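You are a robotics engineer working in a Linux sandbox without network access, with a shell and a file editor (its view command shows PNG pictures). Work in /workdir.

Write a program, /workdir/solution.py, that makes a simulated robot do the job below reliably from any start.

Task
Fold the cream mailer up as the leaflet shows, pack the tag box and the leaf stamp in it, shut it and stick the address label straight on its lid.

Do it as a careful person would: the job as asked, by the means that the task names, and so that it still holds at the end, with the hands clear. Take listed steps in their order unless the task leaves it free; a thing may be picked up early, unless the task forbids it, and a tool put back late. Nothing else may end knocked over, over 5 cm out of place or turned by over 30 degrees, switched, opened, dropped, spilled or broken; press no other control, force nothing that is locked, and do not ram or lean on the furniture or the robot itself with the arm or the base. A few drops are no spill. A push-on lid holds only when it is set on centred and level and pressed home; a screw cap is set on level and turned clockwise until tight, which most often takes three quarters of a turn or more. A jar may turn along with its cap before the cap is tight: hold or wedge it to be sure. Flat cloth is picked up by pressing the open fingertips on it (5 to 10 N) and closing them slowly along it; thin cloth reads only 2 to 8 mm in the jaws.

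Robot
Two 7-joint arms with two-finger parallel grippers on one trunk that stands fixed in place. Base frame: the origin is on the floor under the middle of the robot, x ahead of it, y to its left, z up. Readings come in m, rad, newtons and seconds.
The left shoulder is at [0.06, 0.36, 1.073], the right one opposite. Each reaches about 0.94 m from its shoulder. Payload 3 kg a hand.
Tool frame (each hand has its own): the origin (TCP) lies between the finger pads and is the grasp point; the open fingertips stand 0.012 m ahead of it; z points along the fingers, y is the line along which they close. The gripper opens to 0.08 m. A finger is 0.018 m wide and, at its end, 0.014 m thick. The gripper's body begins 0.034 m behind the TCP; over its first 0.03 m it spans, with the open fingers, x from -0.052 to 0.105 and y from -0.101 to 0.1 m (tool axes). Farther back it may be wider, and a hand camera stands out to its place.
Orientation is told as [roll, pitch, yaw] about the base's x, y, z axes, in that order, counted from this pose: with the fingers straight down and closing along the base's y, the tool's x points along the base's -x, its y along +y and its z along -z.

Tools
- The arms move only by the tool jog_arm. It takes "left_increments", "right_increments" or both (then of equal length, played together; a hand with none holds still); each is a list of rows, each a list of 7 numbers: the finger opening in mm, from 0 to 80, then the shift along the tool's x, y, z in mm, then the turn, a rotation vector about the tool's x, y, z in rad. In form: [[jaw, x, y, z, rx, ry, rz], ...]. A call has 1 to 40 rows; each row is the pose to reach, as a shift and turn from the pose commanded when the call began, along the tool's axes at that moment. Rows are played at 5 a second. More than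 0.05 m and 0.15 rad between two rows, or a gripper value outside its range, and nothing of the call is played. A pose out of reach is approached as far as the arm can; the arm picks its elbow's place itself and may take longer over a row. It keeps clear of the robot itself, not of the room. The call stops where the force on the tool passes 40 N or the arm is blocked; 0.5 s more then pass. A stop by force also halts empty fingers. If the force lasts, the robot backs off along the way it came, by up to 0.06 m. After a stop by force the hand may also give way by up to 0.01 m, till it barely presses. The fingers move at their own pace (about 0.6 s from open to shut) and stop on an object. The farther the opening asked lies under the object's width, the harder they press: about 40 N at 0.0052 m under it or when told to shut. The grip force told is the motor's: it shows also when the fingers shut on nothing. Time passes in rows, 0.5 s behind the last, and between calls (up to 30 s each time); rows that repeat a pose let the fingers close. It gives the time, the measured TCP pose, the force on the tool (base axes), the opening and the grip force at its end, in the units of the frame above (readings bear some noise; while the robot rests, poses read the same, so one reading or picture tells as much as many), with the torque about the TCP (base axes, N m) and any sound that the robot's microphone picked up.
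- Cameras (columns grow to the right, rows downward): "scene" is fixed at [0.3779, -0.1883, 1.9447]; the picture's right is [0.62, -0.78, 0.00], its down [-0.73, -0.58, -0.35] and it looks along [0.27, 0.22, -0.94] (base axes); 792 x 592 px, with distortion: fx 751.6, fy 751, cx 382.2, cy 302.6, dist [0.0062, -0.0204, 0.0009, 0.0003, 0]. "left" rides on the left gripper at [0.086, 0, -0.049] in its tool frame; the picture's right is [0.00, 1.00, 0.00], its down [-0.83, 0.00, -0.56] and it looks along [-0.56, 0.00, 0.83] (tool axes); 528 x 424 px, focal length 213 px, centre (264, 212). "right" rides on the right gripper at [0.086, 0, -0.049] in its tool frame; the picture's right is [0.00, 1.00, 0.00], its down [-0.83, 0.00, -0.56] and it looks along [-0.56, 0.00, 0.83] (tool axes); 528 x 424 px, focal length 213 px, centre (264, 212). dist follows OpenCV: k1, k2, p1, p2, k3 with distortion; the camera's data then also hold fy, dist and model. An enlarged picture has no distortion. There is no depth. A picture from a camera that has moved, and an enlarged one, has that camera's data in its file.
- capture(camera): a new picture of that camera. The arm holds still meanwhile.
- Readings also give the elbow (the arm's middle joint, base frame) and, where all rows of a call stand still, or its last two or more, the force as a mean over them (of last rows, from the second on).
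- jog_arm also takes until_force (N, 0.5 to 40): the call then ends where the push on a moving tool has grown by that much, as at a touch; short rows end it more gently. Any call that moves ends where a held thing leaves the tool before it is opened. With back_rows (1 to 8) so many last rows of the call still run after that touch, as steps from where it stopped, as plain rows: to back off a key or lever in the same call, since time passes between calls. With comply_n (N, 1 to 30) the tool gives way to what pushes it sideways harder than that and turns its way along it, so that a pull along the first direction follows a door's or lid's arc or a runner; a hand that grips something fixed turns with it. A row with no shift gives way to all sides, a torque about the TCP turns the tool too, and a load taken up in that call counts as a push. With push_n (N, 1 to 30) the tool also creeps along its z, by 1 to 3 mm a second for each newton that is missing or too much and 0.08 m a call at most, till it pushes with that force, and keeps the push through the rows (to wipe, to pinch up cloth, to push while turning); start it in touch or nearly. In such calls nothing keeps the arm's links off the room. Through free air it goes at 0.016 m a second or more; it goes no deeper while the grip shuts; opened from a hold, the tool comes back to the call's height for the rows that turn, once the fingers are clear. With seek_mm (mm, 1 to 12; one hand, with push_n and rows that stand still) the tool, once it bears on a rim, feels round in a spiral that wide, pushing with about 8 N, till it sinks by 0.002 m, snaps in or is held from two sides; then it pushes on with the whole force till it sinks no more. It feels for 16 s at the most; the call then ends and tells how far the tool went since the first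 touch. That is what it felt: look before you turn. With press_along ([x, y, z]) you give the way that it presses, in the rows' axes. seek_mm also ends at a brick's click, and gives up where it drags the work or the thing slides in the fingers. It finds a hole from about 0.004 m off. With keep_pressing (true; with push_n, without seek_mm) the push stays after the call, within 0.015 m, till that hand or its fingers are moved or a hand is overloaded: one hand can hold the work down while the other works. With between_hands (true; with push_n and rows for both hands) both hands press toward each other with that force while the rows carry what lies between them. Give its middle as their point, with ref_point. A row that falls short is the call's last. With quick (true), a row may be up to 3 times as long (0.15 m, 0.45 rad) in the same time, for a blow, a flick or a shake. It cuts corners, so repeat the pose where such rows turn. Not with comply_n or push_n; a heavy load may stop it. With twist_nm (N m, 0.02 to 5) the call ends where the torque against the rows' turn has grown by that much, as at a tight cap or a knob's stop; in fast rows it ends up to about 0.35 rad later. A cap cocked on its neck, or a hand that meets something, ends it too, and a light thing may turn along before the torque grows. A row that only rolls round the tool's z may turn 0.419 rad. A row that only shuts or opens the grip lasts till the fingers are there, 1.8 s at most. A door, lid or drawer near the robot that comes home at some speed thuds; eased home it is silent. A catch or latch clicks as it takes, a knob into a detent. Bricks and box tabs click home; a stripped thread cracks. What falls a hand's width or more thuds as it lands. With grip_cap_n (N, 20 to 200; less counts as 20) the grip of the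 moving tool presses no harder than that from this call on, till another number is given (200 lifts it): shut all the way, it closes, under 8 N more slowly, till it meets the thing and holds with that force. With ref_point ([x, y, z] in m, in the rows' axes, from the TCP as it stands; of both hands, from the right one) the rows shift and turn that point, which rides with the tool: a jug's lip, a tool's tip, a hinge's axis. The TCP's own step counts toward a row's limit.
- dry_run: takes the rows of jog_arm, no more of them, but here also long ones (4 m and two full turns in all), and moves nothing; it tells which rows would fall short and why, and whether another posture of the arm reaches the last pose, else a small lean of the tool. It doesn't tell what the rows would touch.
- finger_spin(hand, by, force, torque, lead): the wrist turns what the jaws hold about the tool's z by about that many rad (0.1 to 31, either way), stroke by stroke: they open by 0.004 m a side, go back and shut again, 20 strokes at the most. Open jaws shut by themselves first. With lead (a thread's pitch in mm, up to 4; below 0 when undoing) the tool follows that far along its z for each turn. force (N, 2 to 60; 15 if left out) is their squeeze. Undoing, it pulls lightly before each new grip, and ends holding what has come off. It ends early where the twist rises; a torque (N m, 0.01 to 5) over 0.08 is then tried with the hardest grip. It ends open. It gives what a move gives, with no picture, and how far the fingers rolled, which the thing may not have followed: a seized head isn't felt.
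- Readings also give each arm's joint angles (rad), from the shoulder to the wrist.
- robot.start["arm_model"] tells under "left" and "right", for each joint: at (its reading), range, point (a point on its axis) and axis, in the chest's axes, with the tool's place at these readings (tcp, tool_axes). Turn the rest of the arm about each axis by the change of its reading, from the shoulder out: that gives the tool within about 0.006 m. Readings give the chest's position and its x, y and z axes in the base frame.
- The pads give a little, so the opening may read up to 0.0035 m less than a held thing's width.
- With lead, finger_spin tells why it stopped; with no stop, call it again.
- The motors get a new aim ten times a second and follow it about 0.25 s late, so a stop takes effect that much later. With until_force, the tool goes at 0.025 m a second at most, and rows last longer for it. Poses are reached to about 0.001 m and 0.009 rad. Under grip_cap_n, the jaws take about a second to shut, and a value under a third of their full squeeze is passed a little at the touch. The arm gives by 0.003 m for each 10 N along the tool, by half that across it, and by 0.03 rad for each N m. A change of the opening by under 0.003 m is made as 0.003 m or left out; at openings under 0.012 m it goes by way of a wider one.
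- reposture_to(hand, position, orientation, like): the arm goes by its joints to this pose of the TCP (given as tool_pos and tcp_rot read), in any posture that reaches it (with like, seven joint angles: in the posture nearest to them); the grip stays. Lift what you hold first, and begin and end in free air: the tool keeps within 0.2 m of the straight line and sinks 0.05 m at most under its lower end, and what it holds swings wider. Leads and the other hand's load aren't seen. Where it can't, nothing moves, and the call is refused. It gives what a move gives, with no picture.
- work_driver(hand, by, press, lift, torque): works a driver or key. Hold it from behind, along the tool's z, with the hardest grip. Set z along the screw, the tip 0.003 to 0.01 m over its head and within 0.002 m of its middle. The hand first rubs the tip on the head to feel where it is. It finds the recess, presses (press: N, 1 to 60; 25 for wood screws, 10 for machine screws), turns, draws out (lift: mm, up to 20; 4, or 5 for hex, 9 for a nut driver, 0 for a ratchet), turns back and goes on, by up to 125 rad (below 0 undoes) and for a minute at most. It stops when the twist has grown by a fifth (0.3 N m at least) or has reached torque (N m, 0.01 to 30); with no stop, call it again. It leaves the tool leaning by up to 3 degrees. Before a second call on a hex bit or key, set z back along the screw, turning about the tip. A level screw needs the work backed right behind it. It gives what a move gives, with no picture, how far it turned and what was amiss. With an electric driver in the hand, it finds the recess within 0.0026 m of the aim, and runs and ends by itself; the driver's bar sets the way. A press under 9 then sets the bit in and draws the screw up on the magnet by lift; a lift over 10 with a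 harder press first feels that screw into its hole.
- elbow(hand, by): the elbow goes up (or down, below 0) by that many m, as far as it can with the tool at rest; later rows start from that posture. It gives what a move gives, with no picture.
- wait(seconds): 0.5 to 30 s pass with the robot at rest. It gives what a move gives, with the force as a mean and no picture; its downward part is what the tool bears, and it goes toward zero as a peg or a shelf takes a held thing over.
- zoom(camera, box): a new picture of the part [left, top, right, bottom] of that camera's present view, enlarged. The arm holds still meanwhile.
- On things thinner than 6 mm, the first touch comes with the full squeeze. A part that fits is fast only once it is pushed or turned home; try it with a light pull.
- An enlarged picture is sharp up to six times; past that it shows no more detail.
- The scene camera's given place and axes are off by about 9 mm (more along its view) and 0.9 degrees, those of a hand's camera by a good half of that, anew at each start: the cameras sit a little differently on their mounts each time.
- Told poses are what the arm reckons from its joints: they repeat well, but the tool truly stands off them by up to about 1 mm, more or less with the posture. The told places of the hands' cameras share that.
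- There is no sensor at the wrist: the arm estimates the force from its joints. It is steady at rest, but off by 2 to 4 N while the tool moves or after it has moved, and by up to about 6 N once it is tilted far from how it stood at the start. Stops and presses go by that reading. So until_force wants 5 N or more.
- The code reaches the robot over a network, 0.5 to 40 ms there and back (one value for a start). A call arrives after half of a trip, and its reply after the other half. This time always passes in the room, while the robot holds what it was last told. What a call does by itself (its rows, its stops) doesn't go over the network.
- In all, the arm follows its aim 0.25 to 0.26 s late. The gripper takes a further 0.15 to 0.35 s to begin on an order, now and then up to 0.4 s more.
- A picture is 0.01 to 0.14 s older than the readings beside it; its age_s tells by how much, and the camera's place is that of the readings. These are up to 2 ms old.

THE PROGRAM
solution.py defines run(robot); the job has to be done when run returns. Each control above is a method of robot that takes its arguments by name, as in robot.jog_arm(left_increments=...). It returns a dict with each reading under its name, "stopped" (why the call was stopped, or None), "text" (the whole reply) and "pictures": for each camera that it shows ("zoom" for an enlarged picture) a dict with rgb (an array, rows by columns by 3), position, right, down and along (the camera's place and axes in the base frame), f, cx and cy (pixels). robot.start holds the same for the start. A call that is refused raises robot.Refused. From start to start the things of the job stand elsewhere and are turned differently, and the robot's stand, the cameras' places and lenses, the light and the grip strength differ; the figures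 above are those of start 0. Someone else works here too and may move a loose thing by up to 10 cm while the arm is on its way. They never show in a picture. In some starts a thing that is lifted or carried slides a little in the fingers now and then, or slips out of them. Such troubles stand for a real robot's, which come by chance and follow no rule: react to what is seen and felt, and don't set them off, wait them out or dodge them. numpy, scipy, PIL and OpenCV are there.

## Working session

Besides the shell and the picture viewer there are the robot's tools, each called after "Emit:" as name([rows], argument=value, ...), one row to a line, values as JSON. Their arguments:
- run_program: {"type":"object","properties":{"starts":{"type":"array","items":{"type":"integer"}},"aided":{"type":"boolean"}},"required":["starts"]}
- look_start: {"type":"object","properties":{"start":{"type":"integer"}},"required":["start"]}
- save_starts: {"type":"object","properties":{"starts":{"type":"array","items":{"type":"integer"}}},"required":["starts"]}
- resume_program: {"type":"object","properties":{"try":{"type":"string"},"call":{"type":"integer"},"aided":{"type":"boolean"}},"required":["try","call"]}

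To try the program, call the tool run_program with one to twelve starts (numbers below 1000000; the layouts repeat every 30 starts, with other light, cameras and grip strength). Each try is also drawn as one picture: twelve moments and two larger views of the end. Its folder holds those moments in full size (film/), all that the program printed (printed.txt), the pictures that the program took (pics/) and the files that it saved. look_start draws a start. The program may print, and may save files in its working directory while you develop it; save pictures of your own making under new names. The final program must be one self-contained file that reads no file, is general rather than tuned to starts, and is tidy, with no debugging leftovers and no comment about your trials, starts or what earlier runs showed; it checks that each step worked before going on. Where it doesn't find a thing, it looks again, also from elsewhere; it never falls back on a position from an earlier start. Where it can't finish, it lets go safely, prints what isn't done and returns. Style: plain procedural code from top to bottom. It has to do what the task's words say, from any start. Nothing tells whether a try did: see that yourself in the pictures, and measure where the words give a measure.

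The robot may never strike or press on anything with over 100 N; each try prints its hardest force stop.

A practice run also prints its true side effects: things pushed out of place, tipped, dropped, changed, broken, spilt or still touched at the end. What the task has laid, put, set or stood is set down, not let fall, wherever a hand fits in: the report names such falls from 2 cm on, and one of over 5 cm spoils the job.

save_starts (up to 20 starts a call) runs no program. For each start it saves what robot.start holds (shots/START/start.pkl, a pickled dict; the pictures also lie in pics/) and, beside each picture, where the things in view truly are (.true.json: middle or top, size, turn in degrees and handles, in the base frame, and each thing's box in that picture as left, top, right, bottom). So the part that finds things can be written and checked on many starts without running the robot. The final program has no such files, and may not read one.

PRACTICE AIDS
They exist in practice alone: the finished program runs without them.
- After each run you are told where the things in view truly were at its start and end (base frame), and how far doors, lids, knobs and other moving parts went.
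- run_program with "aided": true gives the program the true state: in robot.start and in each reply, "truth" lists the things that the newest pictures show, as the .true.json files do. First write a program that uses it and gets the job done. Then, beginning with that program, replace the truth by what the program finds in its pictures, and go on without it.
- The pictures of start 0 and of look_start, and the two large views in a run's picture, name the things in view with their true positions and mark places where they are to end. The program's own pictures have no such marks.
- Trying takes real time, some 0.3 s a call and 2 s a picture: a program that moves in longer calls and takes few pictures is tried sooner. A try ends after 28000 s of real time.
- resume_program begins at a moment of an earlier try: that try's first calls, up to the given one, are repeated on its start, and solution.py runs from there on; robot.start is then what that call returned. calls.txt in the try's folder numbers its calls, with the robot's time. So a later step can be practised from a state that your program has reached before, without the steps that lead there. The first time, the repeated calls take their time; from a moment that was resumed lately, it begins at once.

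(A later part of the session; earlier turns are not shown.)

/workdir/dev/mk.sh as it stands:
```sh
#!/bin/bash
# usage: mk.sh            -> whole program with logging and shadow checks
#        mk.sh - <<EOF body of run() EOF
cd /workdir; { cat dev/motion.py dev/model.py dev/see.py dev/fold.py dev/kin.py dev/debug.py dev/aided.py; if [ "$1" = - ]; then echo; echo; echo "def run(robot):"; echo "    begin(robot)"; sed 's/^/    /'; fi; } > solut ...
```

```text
truly, at the end (base frame, m): cream mailer middle [0.523, 0.157, 0.741], turned -90.0 degrees; address label middle [0.524, 0.139, 0.8], turned -90.0 degrees; cream mailer right wall top middle [0.522, 0.067, 0.801], turned to 86.0 degrees (shut 90.0, open 0.0); cream mailer left wall top middle [0.523, 0.248, 0.801], turned to 86.5 degrees (shut 90.0, open 0.0); cream mailer right outer wall middle [0.522, 0.064, 0.771], turned to 89.5 degrees (shut 90.0, open 0.0); brown project board middle [0.599, -0.19, 0.744], turned -89.0 degrees; cream mailer left outer wall middle [0.523, 0.251, 0.771], turned to 89.5 degrees (shut 90.0, open 0.0); cream mailer right inner wall middle [0.522, 0.071, 0.772], turned to 93.3 degrees (shut 90.0, open 0.0); cream mailer right lid wing middle [0.523, 0.076, 0.776], turned to 91.3 degrees (shut 90.0, open 0.0); cream mailer left inner wall middle [0.523, 0.244, 0.772], turned to 92.8 degrees (shut 90.0, open 0.0); cream mailer left lid wing middle [0.524, 0.239, 0.776], turned to 92.0 degrees (shut 90.0, open 0.0); felt pad middle [0.577, 0.613, 0.764], turned -90.0 degrees; label feeder middle [0.685, -0.188, 0.786], turned -89.0 degrees; cream mailer lid middle [0.524, 0.157, 0.798], turned to 91.5 degrees (shut 90.0, open 0.0); cream mailer front wall middle [0.464, 0.158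, 0.771], turned to 89.4 degrees (shut 90.0, open 0.0); cream mailer tuck flap middle [0.467, 0.158, 0.77], turned to 88.0 degrees (shut 90.0, open 0.0)
truly, parts that move: cream mailer back wall turns from 90 (shut) to 0 (open) degrees: -0 at the start, -0 to 91.3 on the way, 90.8 at the end; cream mailer right outer wall turns from 90 (shut) to 0 (open) degrees: -0 at the start, -0.1 to 90.5 on the way, 89.5 at the end; cream mailer front wall turns from 90 (shut) to 0 (open) degrees: 0 at the start, 0 to 146.8 on the way, 89.4 at the end; cream mailer right back ear turns from 90 (shut) to 0 (open) degrees: 0 at the start, 0 to 153.5 on the way, 89.5 at the end; cream mailer left outer wall turns from 90 (shut) to 0 (open) degrees: -0 at the start, -0.1 to 90.5 on the way, 89.5 at the end; cream mailer left back ear turns from 90 (shut) to 0 (open) degrees: 0 at the start, 0 to 152.6 on the way, 89.5 at the end; cream mailer lid turns from 90 (shut) to 0 (open) degrees: -0 at the start, -2.7 to 91.5 on the way, 91.5 at the end; cream mailer right wall top turns from 90 (shut) to 0 (open) degrees: 0 at the start, -2.5 to 89.1 on the way, 86 at the end

start 434: the program ran to its end; ended at 908 s after 472 calls; force stops 0; side effects: none; picture: runs/075_start434/film.png
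truly, at the start (base frame, m): cream mailer middle [0.563, 0.238, 0.741], turned -90.0 degrees; tag box middle [0.503, -0.127, 0.757], turned 2.0 degrees; cream mailer inside top [0.567, 0.238, 0.743], turned -90.0 degrees; leaf stamp middle [0.506, -0.227, 0.758], turned -84.0 degrees; address label middle [0.636, -0.173, 0.824], turned -88.0 degrees; label feeder middle [0.686, -0.171, 0.786], turned -88.0 degrees; brown project board middle [0.6, -0.174, 0.744], turned -88.0 degrees; cream mailer front wall middle [0.474, 0.239, 0.741], turned to 0.0 degrees (shut 90.0, open 0.0); cream mailer left front ear middle [0.476, 0.355, 0.741], turned to -0.0 degrees (shut 90.0, open 0.0); cream mailer left outer wall middle [0.563, 0.361, 0.741], turned to -0.0 degrees (shut 90.0, open 0.0); cream mailer left wall top middle [0.564, 0.394, 0.741], turned to 0.0 degrees (shut 90.0, open 0.0); cream mailer back wall middle [0.651, 0.237, 0.741], turned to -0.0 degrees (shut 90.0, open 0.0); cream mailer right front ear middle [0.475, 0.123, 0.741], turned to -0.0 degrees (shut 90.0, open 0.0); cream mailer left inner wall middle [0.564, 0.426, 0.741], turned to 0.0 degrees (shut 90.0, open 0.0); cream mailer left back ear middle [0.651, 0.354, 0.741], turned to 0.0 degrees (shut 90.0, open 0.0); cream mailer right outer wall middle [0.562, 0.115, 0.741], turned to -0.0 degrees (shut 90.0, open 0.0)
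truly, at the end (base frame, m): address label middle [0.528, 0.151, 0.8], turned -88.0 degrees; cream mailer right wall top middle [0.526, 0.082, 0.801], turned to 85.0 degrees (shut 90.0, open 0.0); cream mailer left wall top middle [0.524, 0.262, 0.801], turned to 87.6 degrees (shut 90.0, open 0.0); brown project board middle [0.6, -0.174, 0.744], turned -88.0 degrees; cream mailer right outer wall middle [0.526, 0.078, 0.771], turned to 89.5 degrees (shut 90.0, open 0.0); cream mailer left outer wall middle [0.524, 0.265, 0.771], turned to 89.5 degrees (shut 90.0, open 0.0); cream mailer right inner wall middle [0.526, 0.085, 0.772], turned to 94.3 degrees (shut 90.0, open 0.0); cream mailer right lid wing middle [0.527, 0.09, 0.776], turned to 90.9 degrees (shut 90.0, open 0.0); cream mailer left inner wall middle [0.524, 0.258, 0.772], turned to 91.7 degrees (shut 90.0, open 0.0); cream mailer left lid wing middle [0.525, 0.252, 0.776], turned to 93.4 degrees (shut 90.0, open 0.0); felt pad middle [0.577, 0.613, 0.764], turned -90.0 degrees; label feeder middle [0.686, -0.171, 0.786], turned -88.0 degrees; cream mailer lid middle [0.526, 0.172, 0.798], turned to 91.5 degrees (shut 90.0, open 0.0); cream mailer front wall middle [0.466, 0.171, 0.771], turned to 89.4 degrees (shut 90.0, open 0.0); cream mailer tuck flap middle [0.469, 0.171, 0.77], turned to 88.0 degrees (shut 90.0, open 0.0); red leaf blotter middle [0.675, 0.613, 0.764], turned -90.0 degrees
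truly, parts that move: cream mailer front wall turns from 90 (shut) to 0 (open) degrees: 0 at the start, 0 to 145 on the way, 89.4 at the end; cream mailer left front ear turns from 90 (shut) to 0 (open) degrees: -0 at the start, -24.3 to 149.2 on the way, 89.5 at the end; cream mailer left outer wall turns from 90 (shut) to 0 (open) degrees: -0 at the start, -0.1 to 90.5 on the way, 89.5 at the end; cream mailer left wall top turns from 90 (shut) to 0 (open) degrees: 0 at the start, -2.7 to 90.8 on the way, 87.6 at the end; cream mailer back wall turns from 90 (shut) to 0 (open) degrees: -0 at the start, -0 to 91.3 on the way, 90.8 at the end; cream mailer right front ear turns from 90 (shut) to 0 (open) degrees: -0 at the start, -24.3 to 151 on the way, 89.5 at the end; cream mailer left inner wall turns from 90 (shut) to 0 (open) degrees: 0 at the start, 0 to 129.1 on the way, 91.7 at the end; cream mailer left back ear turns from 90 (shut) to 0 (open) degrees: 0 at the start, 0 to 154.7 on the way, 89.5 at the end

start 435: the program ran to its end; ended at 989 s after 518 calls; force stops 3, the hardest at 40 N; side effects: none; picture: runs/075_start435/film.png
truly, at the start (base frame, m): cream mailer middle [0.546, 0.131, 0.741], turned -100.0 degrees; tag box middle [0.5, -0.218, 0.757], turned -4.0 degrees; cream mailer inside top [0.55, 0.131, 0.743], turned -100.0 degrees; leaf stamp middle [0.494, -0.318, 0.758], turned -90.0 degrees; address label middle [0.628, -0.277, 0.824], turned -94.0 degrees; label feeder middle [0.678, -0.28, 0.786], turned -94.0 degrees; brown project board middle [0.592, -0.274, 0.744], turned -94.0 degrees; cream mailer front wall middle [0.459, 0.146, 0.741], turned to 0.0 degrees (shut 90.0, open 0.0); cream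 mailer left front ear middle [0.48, 0.261, 0.741], turned to -0.0 degrees (shut 90.0, open 0.0); cream mailer left outer wall middle [0.567, 0.252, 0.741], turned to -0.0 degrees (shut 90.0, open 0.0); cream mailer back wall middle [0.634, 0.116, 0.741], turned to -0.0 degrees (shut 90.0, open 0.0); cream mailer right front ear middle [0.441, 0.032, 0.741], turned to -0.0 degrees (shut 90.0, open 0.0); cream mailer right outer wall middle [0.525, 0.01, 0.741], turned to -0.0 degrees (shut 90.0, open 0.0); cream mailer left wall top middle [0.573, 0.285, 0.741], turned to 0.0 degrees (shut 90.0, open 0.0); cream mailer left back ear middle [0.652, 0.231, 0.741], turned to 0.0 degrees (shut 90.0, open 0.0); cream mailer right inner wall middle [0.514, -0.054, 0.741], turned to 0.0 degrees (shut 90.0, open 0.0)
truly, at the end (base frame, m): address label middle [0.522, 0.114, 0.8], turned -92.0 degrees; felt pad middle [0.577, 0.513, 0.764], turned -90.0 degrees; cream mailer right wall top middle [0.519, 0.045, 0.801], turned to 86.7 degrees (shut 90.0, open 0.0); cream mailer left wall top middle [0.523, 0.225, 0.801], turned to 86.7 degrees (shut 90.0, open 0.0); cream mailer right outer wall middle [0.519, 0.041, 0.771], turned to 89.5 degrees (shut 90.0, open 0.0); cream mailer left outer wall middle [0.523, 0.228, 0.771], turned to 89.5 degrees (shut 90.0, open 0.0); cream mailer right inner wall middle [0.519, 0.048, 0.772], turned to 92.6 degrees (shut 90.0, open 0.0); cream mailer right lid wing middle [0.52, 0.053, 0.776], turned to 91.1 degrees (shut 90.0, open 0.0); cream mailer left inner wall middle [0.523, 0.221, 0.772], turned to 92.6 degrees (shut 90.0, open 0.0); cream mailer left lid wing middle [0.524, 0.216, 0.776], turned to 92.0 degrees (shut 90.0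, open 0.0); brown project board middle [0.592, -0.274, 0.744], turned -94.0 degrees; red leaf blotter middle [0.675, 0.513, 0.764], turned -90.0 degrees; cream mailer lid middle [0.522, 0.135, 0.798], turned to 91.5 degrees (shut 90.0, open 0.0); label feeder middle [0.678, -0.28, 0.786], turned -94.0 degrees; wing nut middle [0.58, 0.642, 0.758], turned 0.0 degrees; cream mailer front wall middle [0.462, 0.136, 0.771], turned to 89.4 degrees (shut 90.0, open 0.0)
truly, parts that move: cream mailer front wall turns from 90 (shut) to 0 (open) degrees: 0 at the start, 0 to 145.3 on the way, 89.4 at the end; cream mailer left front ear turns from 90 (shut) to 0 (open) degrees: -0 at the start, -25 to 151.5 on the way, 89.5 at the end; cream mailer left outer wall turns from 90 (shut) to 0 (open) degrees: -0 at the start, -0.1 to 90.5 on the way, 89.5 at the end; cream mailer back wall turns from 90 (shut) to 0 (open) degrees: -0 at the start, -0 to 91.3 on the way, 90.8 at the end; cream mailer right front ear turns from 90 (shut) to 0 (open) degrees: -0 at the start, -25 to 155.2 on the way, 89.5 at the end; cream mailer right outer wall turns from 90 (shut) to 0 (open) degrees: -0 at the start, -0.1 to 90.5 on the way, 89.5 at the end; cream mailer left wall top turns from 90 (shut) to 0 (open) degrees: 0 at the start, -1 to 90.2 on the way, 86.7 at the end; cream mailer left back ear turns from 90 (shut) to 0 (open) degrees: 0 at the start, 0 to 154.3 on the way, 89.5 at the end

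start 438: the program ran to its end; ended at 948 s after 489 calls; force stops 1, the hardest at 40 N; side effects: none; picture: runs/075_start438/film.png
truly, at the start (base frame, m): cream mailer middle [0.547, 0.3, 0.741], turned -82.0 degrees; tag box middle [0.533, -0.093, 0.757], turned 0.0 degrees; cream mailer inside top [0.551, 0.301, 0.743], turned -82.0 degrees; leaf stamp middle [0.533, -0.193, 0.758], turned -86.0 degrees; address label middle [0.664, -0.143, 0.824], turned -90.0 degrees; label feeder middle [0.714, -0.143, 0.786], turned -90.0 degrees; cream mailer front wall middle [0.459, 0.289, 0.741], turned to 0.0 degrees (shut 90.0, open 0.0); cream mailer right front ear middle [0.476, 0.174, 0.741], turned to -0.0 degrees (shut 90.0, open 0.0); cream mailer right outer wall middle [0.563, 0.179, 0.741], turned to -0.0 degrees (shut 90.0, open 0.0); brown project board middle [0.628, -0.143, 0.744], turned -90.0 degrees; cream mailer right wall top middle [0.568, 0.146, 0.741], turned to 0.0 degrees (shut 90.0, open 0.0); cream mailer left front ear middle [0.445, 0.404, 0.741], turned to -0.0 degrees (shut 90.0, open 0.0); cream mailer right inner wall middle [0.572, 0.114, 0.741], turned to 0.0 degrees (shut 90.0, open 0.0); cream mailer back wall middle [0.635, 0.312, 0.741], turned to -0.0 degrees (shut 90.0, open 0.0); cream mailer left outer wall middle [0.53, 0.422, 0.741], turned to -0.0 degrees (shut 90.0, open 0.0); cream mailer right back ear middle [0.649, 0.197, 0.741], turned to 0.0 degrees (shut 90.0, open 0.0)
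truly, at the end (base frame, m): cream mailer middle [0.521, 0.199, 0.741], turned -89.0 degrees; address label middle [0.521, 0.18, 0.8], turned -88.0 degrees; cream mailer right wall top middle [0.523, 0.108, 0.801], turned to 86.0 degrees (shut 90.0, open 0.0); cream mailer left wall top middle [0.52, 0.289, 0.801], turned to 88.0 degrees (shut 90.0, open 0.0); cream mailer right outer wall middle [0.523, 0.105, 0.771], turned to 89.5 degrees (shut 90.0, open 0.0); cream mailer left outer wall middle [0.52, 0.292, 0.771], turned to 89.5 degrees (shut 90.0, open 0.0); cream mailer right inner wall middle [0.523, 0.112, 0.772], turned to 93.3 degrees (shut 90.0, open 0.0); cream mailer left inner wall middle [0.52, 0.285, 0.772], turned to 91.3 degrees (shut 90.0, open 0.0); cream mailer left lid wing middle [0.521, 0.28, 0.776], turned to 92.0 degrees (shut 90.0, open 0.0); brown project board middle [0.628, -0.143, 0.744], turned -90.0 degrees; felt pad middle [0.577, 0.663, 0.764], turned -90.0 degrees; label feeder middle [0.714, -0.143, 0.786], turned -90.0 degrees; cream mailer lid middle [0.522, 0.199, 0.798], turned to 91.5 degrees (shut 90.0, open 0.0); cream mailer front wall middle [0.462, 0.198, 0.771], turned to 89.4 degrees (shut 90.0, open 0.0); cream mailer tuck flap middle [0.465, 0.198, 0.77], turned to 88.1 degrees (shut 90.0, open 0.0); red leaf blotter middle [0.675, 0.663, 0.764], turned -90.0 degrees
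truly, parts that move: cream mailer front wall turns from 90 (shut) to 0 (open) degrees: 0 at the start, 0 to 147 on the way, 89.4 at the end; cream mailer right front ear turns from 90 (shut) to 0 (open) degrees: -0 at the start, -28.4 to 152.7 on the way, 89.5 at the end; cream mailer right outer wall turns from 90 (shut) to 0 (open) degrees: -0 at the start, -0.1 to 90.5 on the way, 89.5 at the end; cream mailer right wall top turns from 90 (shut) to 0 (open) degrees: 0 at the start, -1.5 to 89 on the way, 86 at the end; cream mailer left front ear turns from 90 (shut) to 0 (open) degrees: -0 at the start, -28.4 to 152.2 on the way, 89.5 at the end; cream mailer right inner wall turns from 90 (shut) to 0 (open) degrees: 0 at the start, 0 to 130.9 on the way, 93.3 at the end; cream mailer back wall turns from 90 (shut) to 0 (open) degrees: -0 at the start, -0 to 91.3 on the way, 90.8 at the end; cream mailer left outer wall turns from 90 (shut) to 0 (open) degrees: -0 at the start, -0.1 to 90.5 on the way, 89.5 at the end

start 439: the program ran to its end; ended at 892 s after 459 calls; force stops 0; side effects: none; picture: runs/075_start439/film.png
truly, at the start (base frame, m): cream mailer middle [0.565, 0.262, 0.741], turned -87.0 degrees; tag box middle [0.571, -0.085, 0.757], turned -4.0 degrees; cream mailer inside top [0.569, 0.262, 0.743], turned -87.0 degrees; leaf stamp middle [0.565, -0.184, 0.758], turned -90.0 degrees; address label middle [0.699, -0.143, 0.824], turned -94.0 degrees; cream mailer front wall middle [0.477, 0.258, 0.741], turned to 0.0 degrees (shut 90.0, open 0.0); cream mailer left front ear middle [0.473, 0.373, 0.741], turned to -0.0 degrees (shut 90.0, open 0.0); cream mailer right front ear middle [0.483, 0.142, 0.741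], turned to -0.0 degrees (shut 90.0, open 0.0); cream mailer left outer wall middle [0.56, 0.384, 0.741], turned to -0.0 degrees (shut 90.0, open 0.0); cream mailer right outer wall middle [0.571, 0.139, 0.741], turned to -0.0 degrees (shut 90.0, open 0.0); cream mailer left wall top middle [0.558, 0.417, 0.741], turned to 0.0 degrees (shut 90.0, open 0.0); cream mailer back wall middle [0.654, 0.266, 0.741], turned to -0.0 degrees (shut 90.0, open 0.0); cream mailer right wall top middle [0.572, 0.106, 0.741], turned to 0.0 degrees (shut 90.0, open 0.0); cream mailer left inner wall middle [0.557, 0.45, 0.741], turned to 0.0 degrees (shut 90.0, open 0.0); cream mailer left back ear middle [0.647, 0.381, 0.741], turned to 0.0 degrees (shut 90.0, open 0.0); cream mailer right inner wall middle [0.574, 0.074, 0.741], turned to 0.0 degrees (shut 90.0, open 0.0)
truly, at the end (base frame, m): address label middle [0.528, 0.186, 0.8], turned -87.0 degrees; cream mailer right wall top middle [0.528, 0.117, 0.801], turned to 86.6 degrees (shut 90.0, open 0.0); cream mailer left wall top middle [0.522, 0.297, 0.801], turned to 87.1 degrees (shut 90.0, open 0.0); cream mailer right outer wall middle [0.528, 0.114, 0.771], turned to 89.5 degrees (shut 90.0, open 0.0); cream mailer left outer wall middle [0.522, 0.301, 0.771], turned to 89.5 degrees (shut 90.0, open 0.0); cream mailer right inner wall middle [0.528, 0.121, 0.772], turned to 92.7 degrees (shut 90.0, open 0.0); cream mailer right lid wing middle [0.528, 0.126, 0.776], turned to 90.7 degrees (shut 90.0, open 0.0); cream mailer left inner wall middle [0.522, 0.294, 0.772], turned to 92.2 degrees (shut 90.0, open 0.0); cream mailer left lid wing middle [0.523, 0.288, 0.776], turned to 92.7 degrees (shut 90.0, open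 0.0); brown project board middle [0.663, -0.14, 0.744], turned -94.0 degrees; felt pad middle [0.627, 0.663, 0.764], turned -90.0 degrees; cream mailer lid middle [0.526, 0.207, 0.798], turned to 91.5 degrees (shut 90.0, open 0.0); cream mailer front wall middle [0.466, 0.205, 0.771], turned to 89.4 degrees (shut 90.0, open 0.0); cream mailer tuck flap middle [0.469, 0.205, 0.77], turned to 88.0 degrees (shut 90.0, open 0.0); label feeder middle [0.749, -0.146, 0.786], turned -94.0 degrees; cream mailer back wall middle [0.583, 0.209, 0.771], turned to 90.8 degrees (shut 90.0, open 0.0)
truly, parts that move: cream mailer front wall turns from 90 (shut) to 0 (open) degrees: 0 at the start, -0.1 to 146.9 on the way, 89.4 at the end; cream mailer left front ear turns from 90 (shut) to 0 (open) degrees: -0 at the start, -27.9 to 150 on the way, 89.5 at the end; cream mailer right front ear turns from 90 (shut) to 0 (open) degrees: -0 at the start, -27.9 to 153 on the way, 89.5 at the end; cream mailer left outer wall turns from 90 (shut) to 0 (open) degrees: -0 at the start, -0.1 to 90.5 on the way, 89.5 at the end; cream mailer right outer wall turns from 90 (shut) to 0 (open) degrees: -0 at the start, -0.1 to 90.5 on the way, 89.5 at the end; cream mailer left wall top turns from 90 (shut) to 0 (open) degrees: 0 at the start, -2.5 to 90.5 on the way, 87.1 at the end; cream mailer back wall turns from 90 (shut) to 0 (open) degrees: -0 at the start, -0 to 91.3 on the way, 90.8 at the end; cream mailer right wall top turns from 90 (shut) to 0 (open) degrees: 0 at the start, -2.5 to 89.7 on the way, 86.6 at the end

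start 440: the program ran to its end; ended at 1047 s after 537 calls; force stops 3, the hardest at 40 N; side effects: none; picture: runs/075_start440/film.png
truly, at the start (base frame, m): cream mailer middle [0.526, 0.169, 0.741], turned -95.0 degrees; tag box middle [0.502, -0.172, 0.757], turned 0.0 degrees; cream mailer inside top [0.53, 0.169, 0.743], turned -95.0 degrees; leaf stamp middle [0.502, -0.272, 0.758], turned -86.0 degrees; address label middle [0.633, -0.222, 0.824], turned -90.0 degrees; label feeder middle [0.683, -0.222, 0.786], turned -90.0 degrees; brown project board middle [0.597, -0.222, 0.744], turned -90.0 degrees; cream mailer front wall middle [0.438, 0.177, 0.741], turned to 0.0 degrees (shut 90.0, open 0.0); cream mailer right outer wall middle [0.514, 0.046, 0.741], turned to -0.0 degrees (shut 90.0, open 0.0); cream mailer right front ear middle [0.428, 0.062, 0.741], turned to -0.0 degrees (shut 90.0, open 0.0); cream mailer right wall top middle [0.511, 0.014, 0.741], turned to 0.0 degrees (shut 90.0, open 0.0); cream mailer back wall middle [0.614, 0.16, 0.741], turned to -0.0 degrees (shut 90.0, open 0.0); cream mailer right back ear middle [0.602, 0.045, 0.741], turned to 0.0 degrees (shut 90.0, open 0.0); cream mailer right inner wall middle [0.508, -0.018, 0.741], turned to 0.0 degrees (shut 90.0, open 0.0); cream mailer left outer wall middle [0.538, 0.291, 0.741], turned to -0.0 degrees (shut 90.0, open 0.0); cream mailer left front ear middle [0.45, 0.293, 0.741], turned to -0.0 degrees (shut 90.0, open 0.0)
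truly, at the end (base frame, m): cream mailer middle [0.523, 0.135, 0.741], turned -89.0 degrees; address label middle [0.523, 0.117, 0.8], turned -88.0 degrees; cream mailer right wall top middle [0.525, 0.045, 0.801], turned to 86.3 degrees (shut 90.0, open 0.0); cream mailer left wall top middle [0.521, 0.226, 0.801], turned to 86.8 degrees (shut 90.0, open 0.0); brown project board middle [0.597, -0.222, 0.744], turned -90.0 degrees; cream mailer right outer wall middle [0.525, 0.042, 0.771], turned to 89.5 degrees (shut 90.0, open 0.0); cream mailer left outer wall middle [0.521, 0.229, 0.771], turned to 89.5 degrees (shut 90.0, open 0.0); cream mailer right lid wing middle [0.525, 0.053, 0.776], turned to 89.1 degrees (shut 90.0, open 0.0); cream mailer right inner wall middle [0.525, 0.049, 0.772], turned to 93.0 degrees (shut 90.0, open 0.0); cream mailer left inner wall middle [0.521, 0.222, 0.772], turned to 92.5 degrees (shut 90.0, open 0.0); cream mailer left lid wing middle [0.522, 0.216, 0.776], turned to 92.4 degrees (shut 90.0, open 0.0); felt pad middle [0.577, 0.563, 0.764], turned -90.0 degrees; label feeder middle [0.683, -0.222, 0.786], turned -90.0 degrees; cream mailer lid middle [0.524, 0.135, 0.798], turned to 91.5 degrees (shut 90.0, open 0.0); red leaf blotter middle [0.675, 0.563, 0.764], turned -90.0 degrees; cream mailer front wall middle [0.464, 0.134, 0.771], turned to 89.4 degrees (shut 90.0, open 0.0)
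truly, parts that move: cream mailer front wall turns from 90 (shut) to 0 (open) degrees: 0 at the start, 0 to 145.3 on the way, 89.4 at the end; cream mailer right outer wall turns from 90 (shut) to 0 (open) degrees: -0 at the start, -0.1 to 90.5 on the way, 89.5 at the end; cream mailer right front ear turns from 90 (shut) to 0 (open) degrees: -0 at the start, -25.2 to 153.4 on the way, 89.5 at the end; cream mailer right wall top turns from 90 (shut) to 0 (open) degrees: 0 at the start, -1.2 to 89.3 on the way, 86.3 at the end; cream mailer back wall turns from 90 (shut) to 0 (open) degrees: -0 at the start, -0 to 91.3 on the way, 90.8 at the end; cream mailer right back ear turns from 90 (shut) to 0 (open) degrees: 0 at the start, 0 to 153.1 on the way, 89.5 at the end; cream mailer right inner wall turns from 90 (shut) to 0 (open) degrees: 0 at the start, 0 to 131.9 on the way, 93 at the end; cream mailer left outer wall turns from 90 (shut) to 0 (open) degrees: -0 at the start, -0.1 to 90.5 on the way, 89.5 at the end
Starting a step afresh: a front ear does not stay in.

start 445: the program ran to its end; ended at 825 s after 429 calls; force stops 2, the hardest at 43 N; side effects: none; picture: runs/075_start445/film.png
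truly, at the start (base frame, m): cream mailer middle [0.505, 0.295, 0.741], turned -106.0 degrees; tag box middle [0.49, -0.092, 0.757], turned 2.0 degrees; cream mailer inside top [0.509, 0.294, 0.743], turned -106.0 degrees; leaf stamp middle [0.493, -0.192, 0.758], turned -84.0 degrees; address label middle [0.623, -0.138, 0.824], turned -88.0 degrees; label feeder middle [0.672, -0.137, 0.786], turned -88.0 degrees; brown project board middle [0.587, -0.139, 0.744], turned -88.0 degrees; cream mailer right outer wall middle [0.472, 0.177, 0.741], turned to -0.0 degrees (shut 90.0, open 0.0); cream mailer front wall middle [0.42, 0.319, 0.741], turned to 0.0 degrees (shut 90.0, open 0.0); cream mailer right front ear middle [0.39, 0.207, 0.741], turned to -0.0 degrees (shut 90.0, open 0.0); cream mailer right wall top middle [0.463, 0.145, 0.741], turned to 0.0 degrees (shut 90.0, open 0.0); cream mailer back wall middle [0.59, 0.271, 0.741], turned to -0.0 degrees (shut 90.0, open 0.0); cream mailer right back ear middle [0.558, 0.16, 0.741], turned to 0.0 degrees (shut 90.0, open 0.0); cream mailer right inner wall middle [0.454, 0.114, 0.741], turned to 0.0 degrees (shut 90.0, open 0.0); cream mailer left outer wall middle [0.538, 0.414, 0.741], turned to -0.0 degrees (shut 90.0, open 0.0); cream mailer left front ear middle [0.453, 0.43, 0.741], turned to -0.0 degrees (shut 90.0, open 0.0)
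truly, at the end (base frame, m): cream mailer middle [0.474, 0.113, 0.741], turned -78.0 degrees; tag box middle [0.49, -0.092, 0.757], turned 2.0 degrees; cream mailer inside top [0.478, 0.113, 0.743], turned -78.0 degrees; leaf stamp middle [0.493, -0.192, 0.758], turned -84.0 degrees; address label middle [0.623, -0.138, 0.824], turned -88.0 degrees; cream mailer tuck flap middle [0.541, 0.127, 0.941], turned to -0.0 degrees (shut 90.0, open 0.0); cream mailer right lid wing middle [0.558, 0.025, 0.859], turned to -0.3 degrees (shut 90.0, open 0.0); cream mailer right inner wall middle [0.495, 0.011, 0.803], turned to 72.4 degrees (shut 90.0, open 0.0); cream mailer lid middle [0.537, 0.126, 0.858], turned to -0.2 degrees (shut 90.0, open 0.0); cream mailer right wall top middle [0.501, -0.016, 0.79], turned to 39.0 degrees (shut 90.0, open 0.0); cream mailer right front ear middle [0.46, 0.017, 0.77], turned to 89.0 degrees (shut 90.0, open 0.0); cream mailer right outer wall middle [0.497, 0.003, 0.764], turned to 50.0 degrees (shut 90.0, open 0.0); cream mailer right back ear middle [0.526, 0.031, 0.771], turned to 88.7 degrees (shut 90.0, open 0.0); cream mailer front wall middle [0.416, 0.1, 0.771], turned to 89.5 degrees (shut 90.0, open 0.0); cream mailer left lid wing middle [0.515, 0.227, 0.859], turned to 0.1 degrees (shut 90.0, open 0.0); cream mailer back wall middle [0.533, 0.125, 0.771], turned to 87.4 degrees (shut 90.0, open 0.0)
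truly, parts that move: cream mailer right outer wall turns from 90 (shut) to 0 (open) degrees: -0 at the start, -0.1 to 90.5 on the way, 50 at the end; cream mailer front wall turns from 90 (shut) to 0 (open) degrees: 0 at the start, -0.1 to 146.8 on the way, 89.5 at the end; cream mailer right front ear turns from 90 (shut) to 0 (open) degrees: -0 at the start, -27.9 to 151.5 on the way, 89 at the end; cream mailer right wall top turns from 90 (shut) to 0 (open) degrees: 0 at the start, -2.8 to 69.8 on the way, 39 at the end; cream mailer back wall turns from 90 (shut) to 0 (open) degrees: -0 at the start, -0 to 89.7 on the way, 87.4 at the end; cream mailer right back ear turns from 90 (shut) to 0 (open) degrees: 0 at the start, 0 to 154.1 on the way, 88.7 at the end; cream mailer right inner wall turns from 90 (shut) to 0 (open) degrees: 0 at the start, 0 to 132.2 on the way, 72.4 at the end; cream mailer left outer wall turns from 90 (shut) to 0 (open) degrees: -0 at the start, -0.1 to 90.5 on the way, 89.5 at the end
Starting a step afresh: a side wall does not lock.
Stopped: the mailer is not to be seen. Not done: lock the right side; pack the tag box; pack the leaf stamp; fold the tuck flap; fold the left wing; fold the right wing; shut the lid; stick the label on; check the box
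```

```bash
cd /workdir
for r in 425 445; do ls runs/075_start$r runs/075_start$r/film; ls runs/075_start$r/pics | grep png | tail -12 | tr '\n' ' '; awk '{printf "%s:%s%s ", $1, int($2), ($4=="jog_arm"?"":substr($4,1,3))}' runs/075_start$r/calls.txt | tr ' ' '\n' | tail -190 | tr '\n' ' '; echo; done
```

```text
runs/075_start425:
calls.txt
film
film.png
pics
printed.txt
solution.py

runs/075_start425/film:
00_0s.png
01_29s.png
02_66s.png
03_92s.png
04_140s.png
05_177s.png
06_258s.png
07_332s.png
08_466s.png
09_578s.png
10_752s.png
11_822s.png
315_left.png 321_right.png 419_left.png 421_left.png 432_left.png 436_left.png 443_right.png 450_left.png 452_left.png 455_left.png 458_left.png 465_right.png 231:448 232:450 233:450cap 234:453 235:455 236:458 237:463wai 238:464 239:465 240:467 241:470 242:472 243:475 244:476 245:477 246:478 247:479 248:480 249:482 250:484 251:485 252:487wai 253:489 254:490 255:491 256:494wai 257:495 258:497 259:498 260:501 261:503wai 262:506 263:507 264:508 265:510wai 266:512 267:516 268:518 269:519 270:522 271:523rep 272:525 273:525cap 274:528 275:529 276:531 277:532 278:535 279:535cap 280:538 281:540 282:543 283:548wai 284:549 285:551 286:552 287:556 288:558 289:560 290:562 291:564 292:565 293:567 294:568 295:569 296:572wai 297:575 298:576 299:577 300:580wai 301:581 302:583 303:584 304:588 305:590wai 306:593 307:594 308:596wai 309:598 310:599 311:600 312:604 313:606wai 314:608 315:609 316:612wai 317:613 318:614 319:615 320:619 321:621wai 322:624 323:625 324:627wai 325:629 326:630 327:631 328:634 329:637wai 330:639 331:640 332:643wai 333:645 334:648 335:649 336:652 337:655wai 338:657 339:658 340:661wai 341:663 342:665 343:666 344:669 345:671wai 346:674 347:675 348:677wai 349:679 350:680 351:681 352:685 353:687wai 354:689 355:690 356:693wai 357:695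 358:697 359:698 360:701 361:703wai 362:706 363:707 364:709wai 365:711 366:713 367:715 368:718 369:722 370:726 371:726cap 372:731 373:732cap 374:735 375:735elb 376:737 377:738 378:739elb 379:742 380:743 381:744 382:746 383:748 384:748cap 385:751 386:753 387:753cap 388:756 389:757 390:759 391:760elb 392:761 393:765 394:765cap 395:769 396:770 397:771 398:774 399:778 400:781 401:781cap 402:785 403:785cap 404:792 405:792cap 406:795 407:797 408:797cap 409:800 410:801 411:802 412:803elb 413:804 414:808 415:808cap 416:812 417:813 418:815 419:817 420:821 
runs/075_start445:
calls.txt
film
film.png
pics
printed.txt
solution.py

runs/075_start445/film:
00_0s.png
01_42s.png
02_68s.png
03_105s.png
04_147s.png
05_186s.png
06_265s.png
07_340s.png
08_479s.png
09_660s.png
10_734s.png
11_825s.png
243_left.png 250_right.png 258_right.png 266_left.png 274_left.png 281_left.png 314_left.png 362_left.png 368_right.png 471_left.png 473_left.png 476_left.png 240:469cap 241:473 242:474rep 243:475elb 244:476elb 245:477elb 246:478elb 247:479elb 248:480elb 249:480elb 250:481elb 251:482 252:484 253:485 254:488 255:492wai 256:493 257:495 258:497 259:500 260:503wai 261:505 262:506 263:508 264:510 265:511 266:513 267:514 268:515 269:516 270:518 271:518cap 272:521 273:522 274:526 275:530wai 276:532 277:533 278:535 279:538 280:540 281:543 282:545 283:546 284:547 285:548 286:549 287:551 288:553 289:555wai 290:557 291:558 292:561wai 293:562 294:564 295:565 296:567 297:570wai 298:572 299:573 300:575wai 301:577 302:578 303:580 304:582 305:583 306:586wai 307:588 308:589 309:591wai 310:593 311:597 312:599 313:600 314:602 315:604 316:604cap 317:607 318:608 319:609 320:610 321:614 322:614cap 323:617 324:618 325:622 326:626wai 327:628 328:629 329:630 330:634 331:636 332:638 333:640 334:640 335:641 336:643 337:644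 338:646 339:647 340:649 341:650 342:652wai 343:655 344:656 345:658wai 346:660 347:661 348:662 349:665 350:668wai 351:670 352:671 353:674wai 354:675 355:677 356:678 357:681 358:683wai 359:686 360:687 361:689wai 362:691 363:692 364:693 365:696 366:699wai 367:700 368:701 369:703wai 370:705 371:707 372:708 373:711 374:714wai 375:716 376:717 377:718 378:721wai 379:723 380:724 381:725 382:729 383:731wai 384:733 385:735 386:737wai 387:739 388:740 389:741 390:744 391:747wai 392:749 393:750 394:753wai 395:755 396:757 397:758 398:761 399:762 400:764wai 401:766 402:769 403:770 404:773wai 405:774 406:776 407:777 408:780 409:782wai 410:784 411:785 412:788wai 413:790 414:792 415:793 416:797 417:801 418:802rep 419:805 420:805cap 421:809 422:809cap 423:814 424:814cap 425:818 426:819 427:823 428:823rep 429:825 
```

View /workdir/runs/075_start425/film.png

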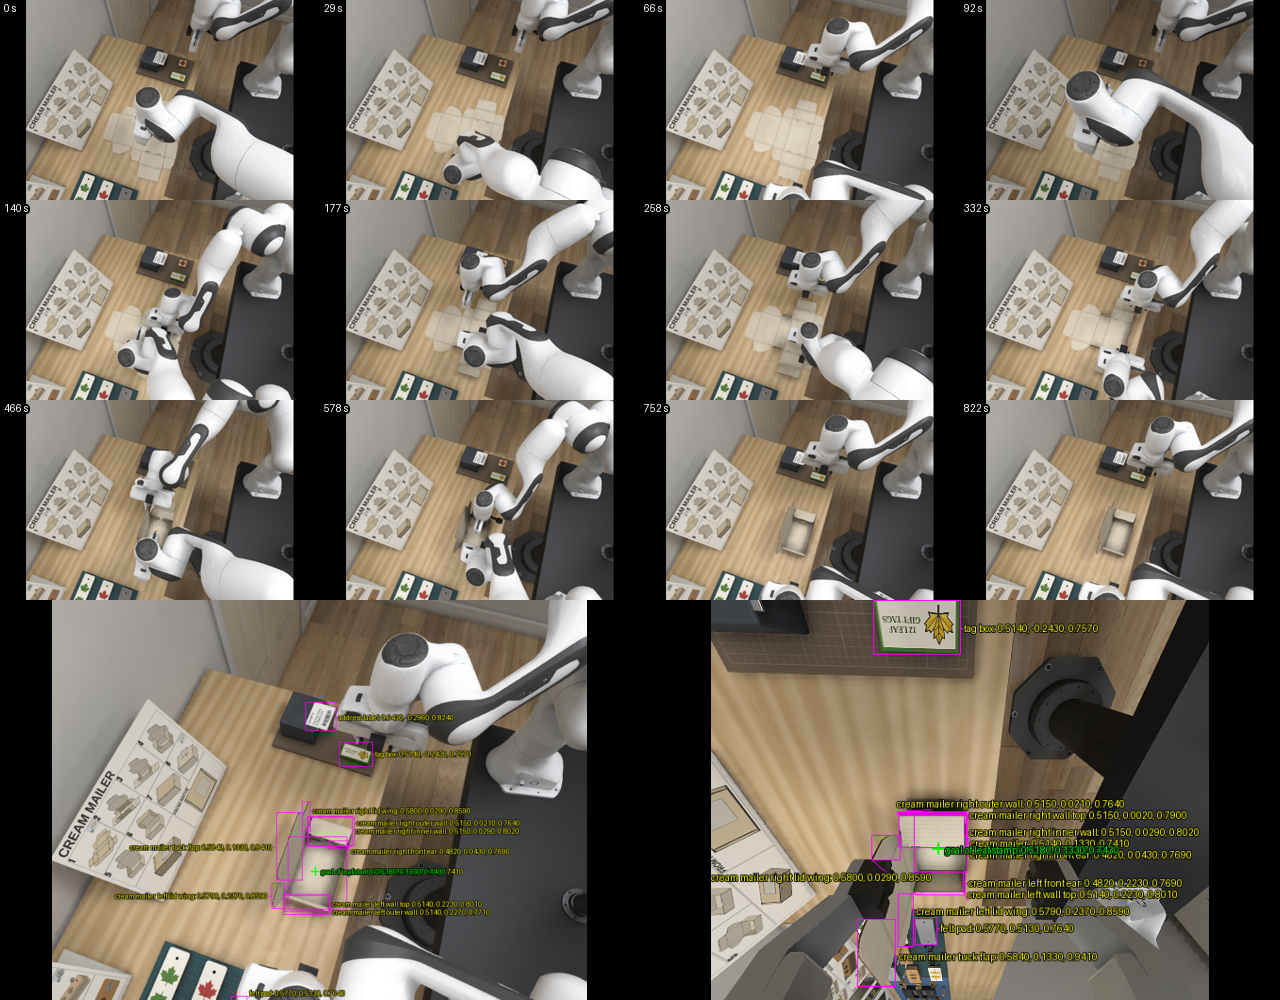

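```bash
cd /workdir; ls runs/075_start425/pics | grep png | tail -18 | tr '\n' ' '; python3 - <<'E'
from PIL import Image
import glob
def ld(p): return Image.open(p).convert('RGB')
a=sorted(glob.glob('runs/075_start425/pics/*.png')); b=sorted(glob.glob('runs/075_start445/pics/*.png'))
pick=[p for p in a if p.endswith(('315_left.png','321_right.png','419_left.png'))]+[p for p in b if p.endswith(('362_left.png','368_right.png','471_left.png'))]
S=Image.new('RGB',(528*3,424*2))
for i,p in enumerate(pick): S.paste(ld(p),(i%3*528,i//3*424))
S.save('v/a.png')
E
```

```text
209_right.png 217_right.png 224_left.png 232_left.png 240_left.png 272_left.png 315_left.png 321_right.png 419_left.png 421_left.png 432_left.png 436_left.png 443_right.png 450_left.png 452_left.png 455_left.png 458_left.png 465_right.png 
```

View /workdir/v/a.png

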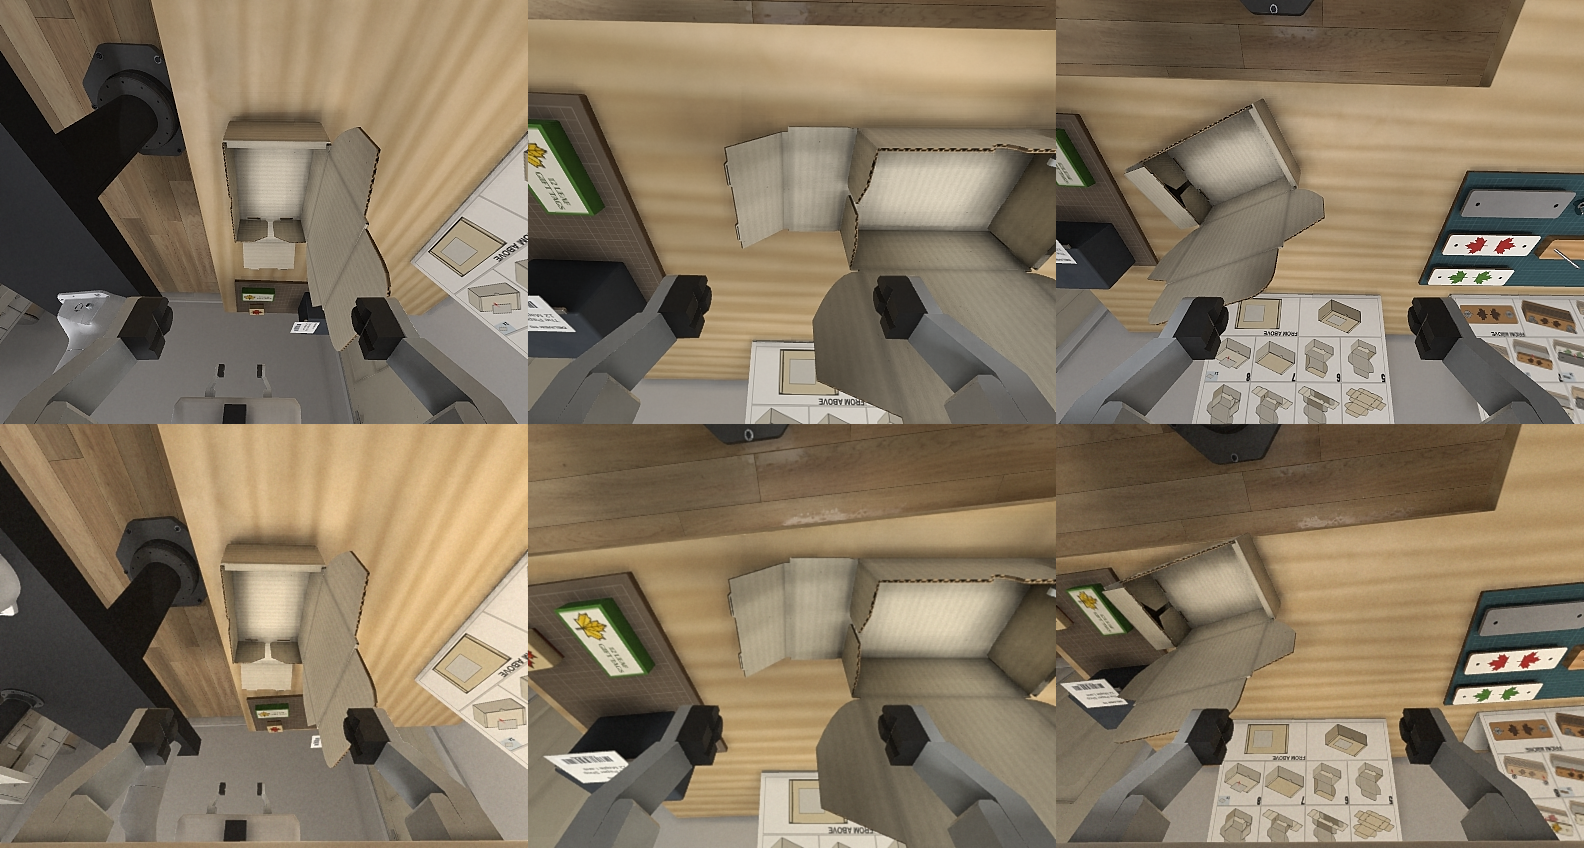

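```bash
cd /workdir; dev/mk.sh
```

```text
(no output)
```

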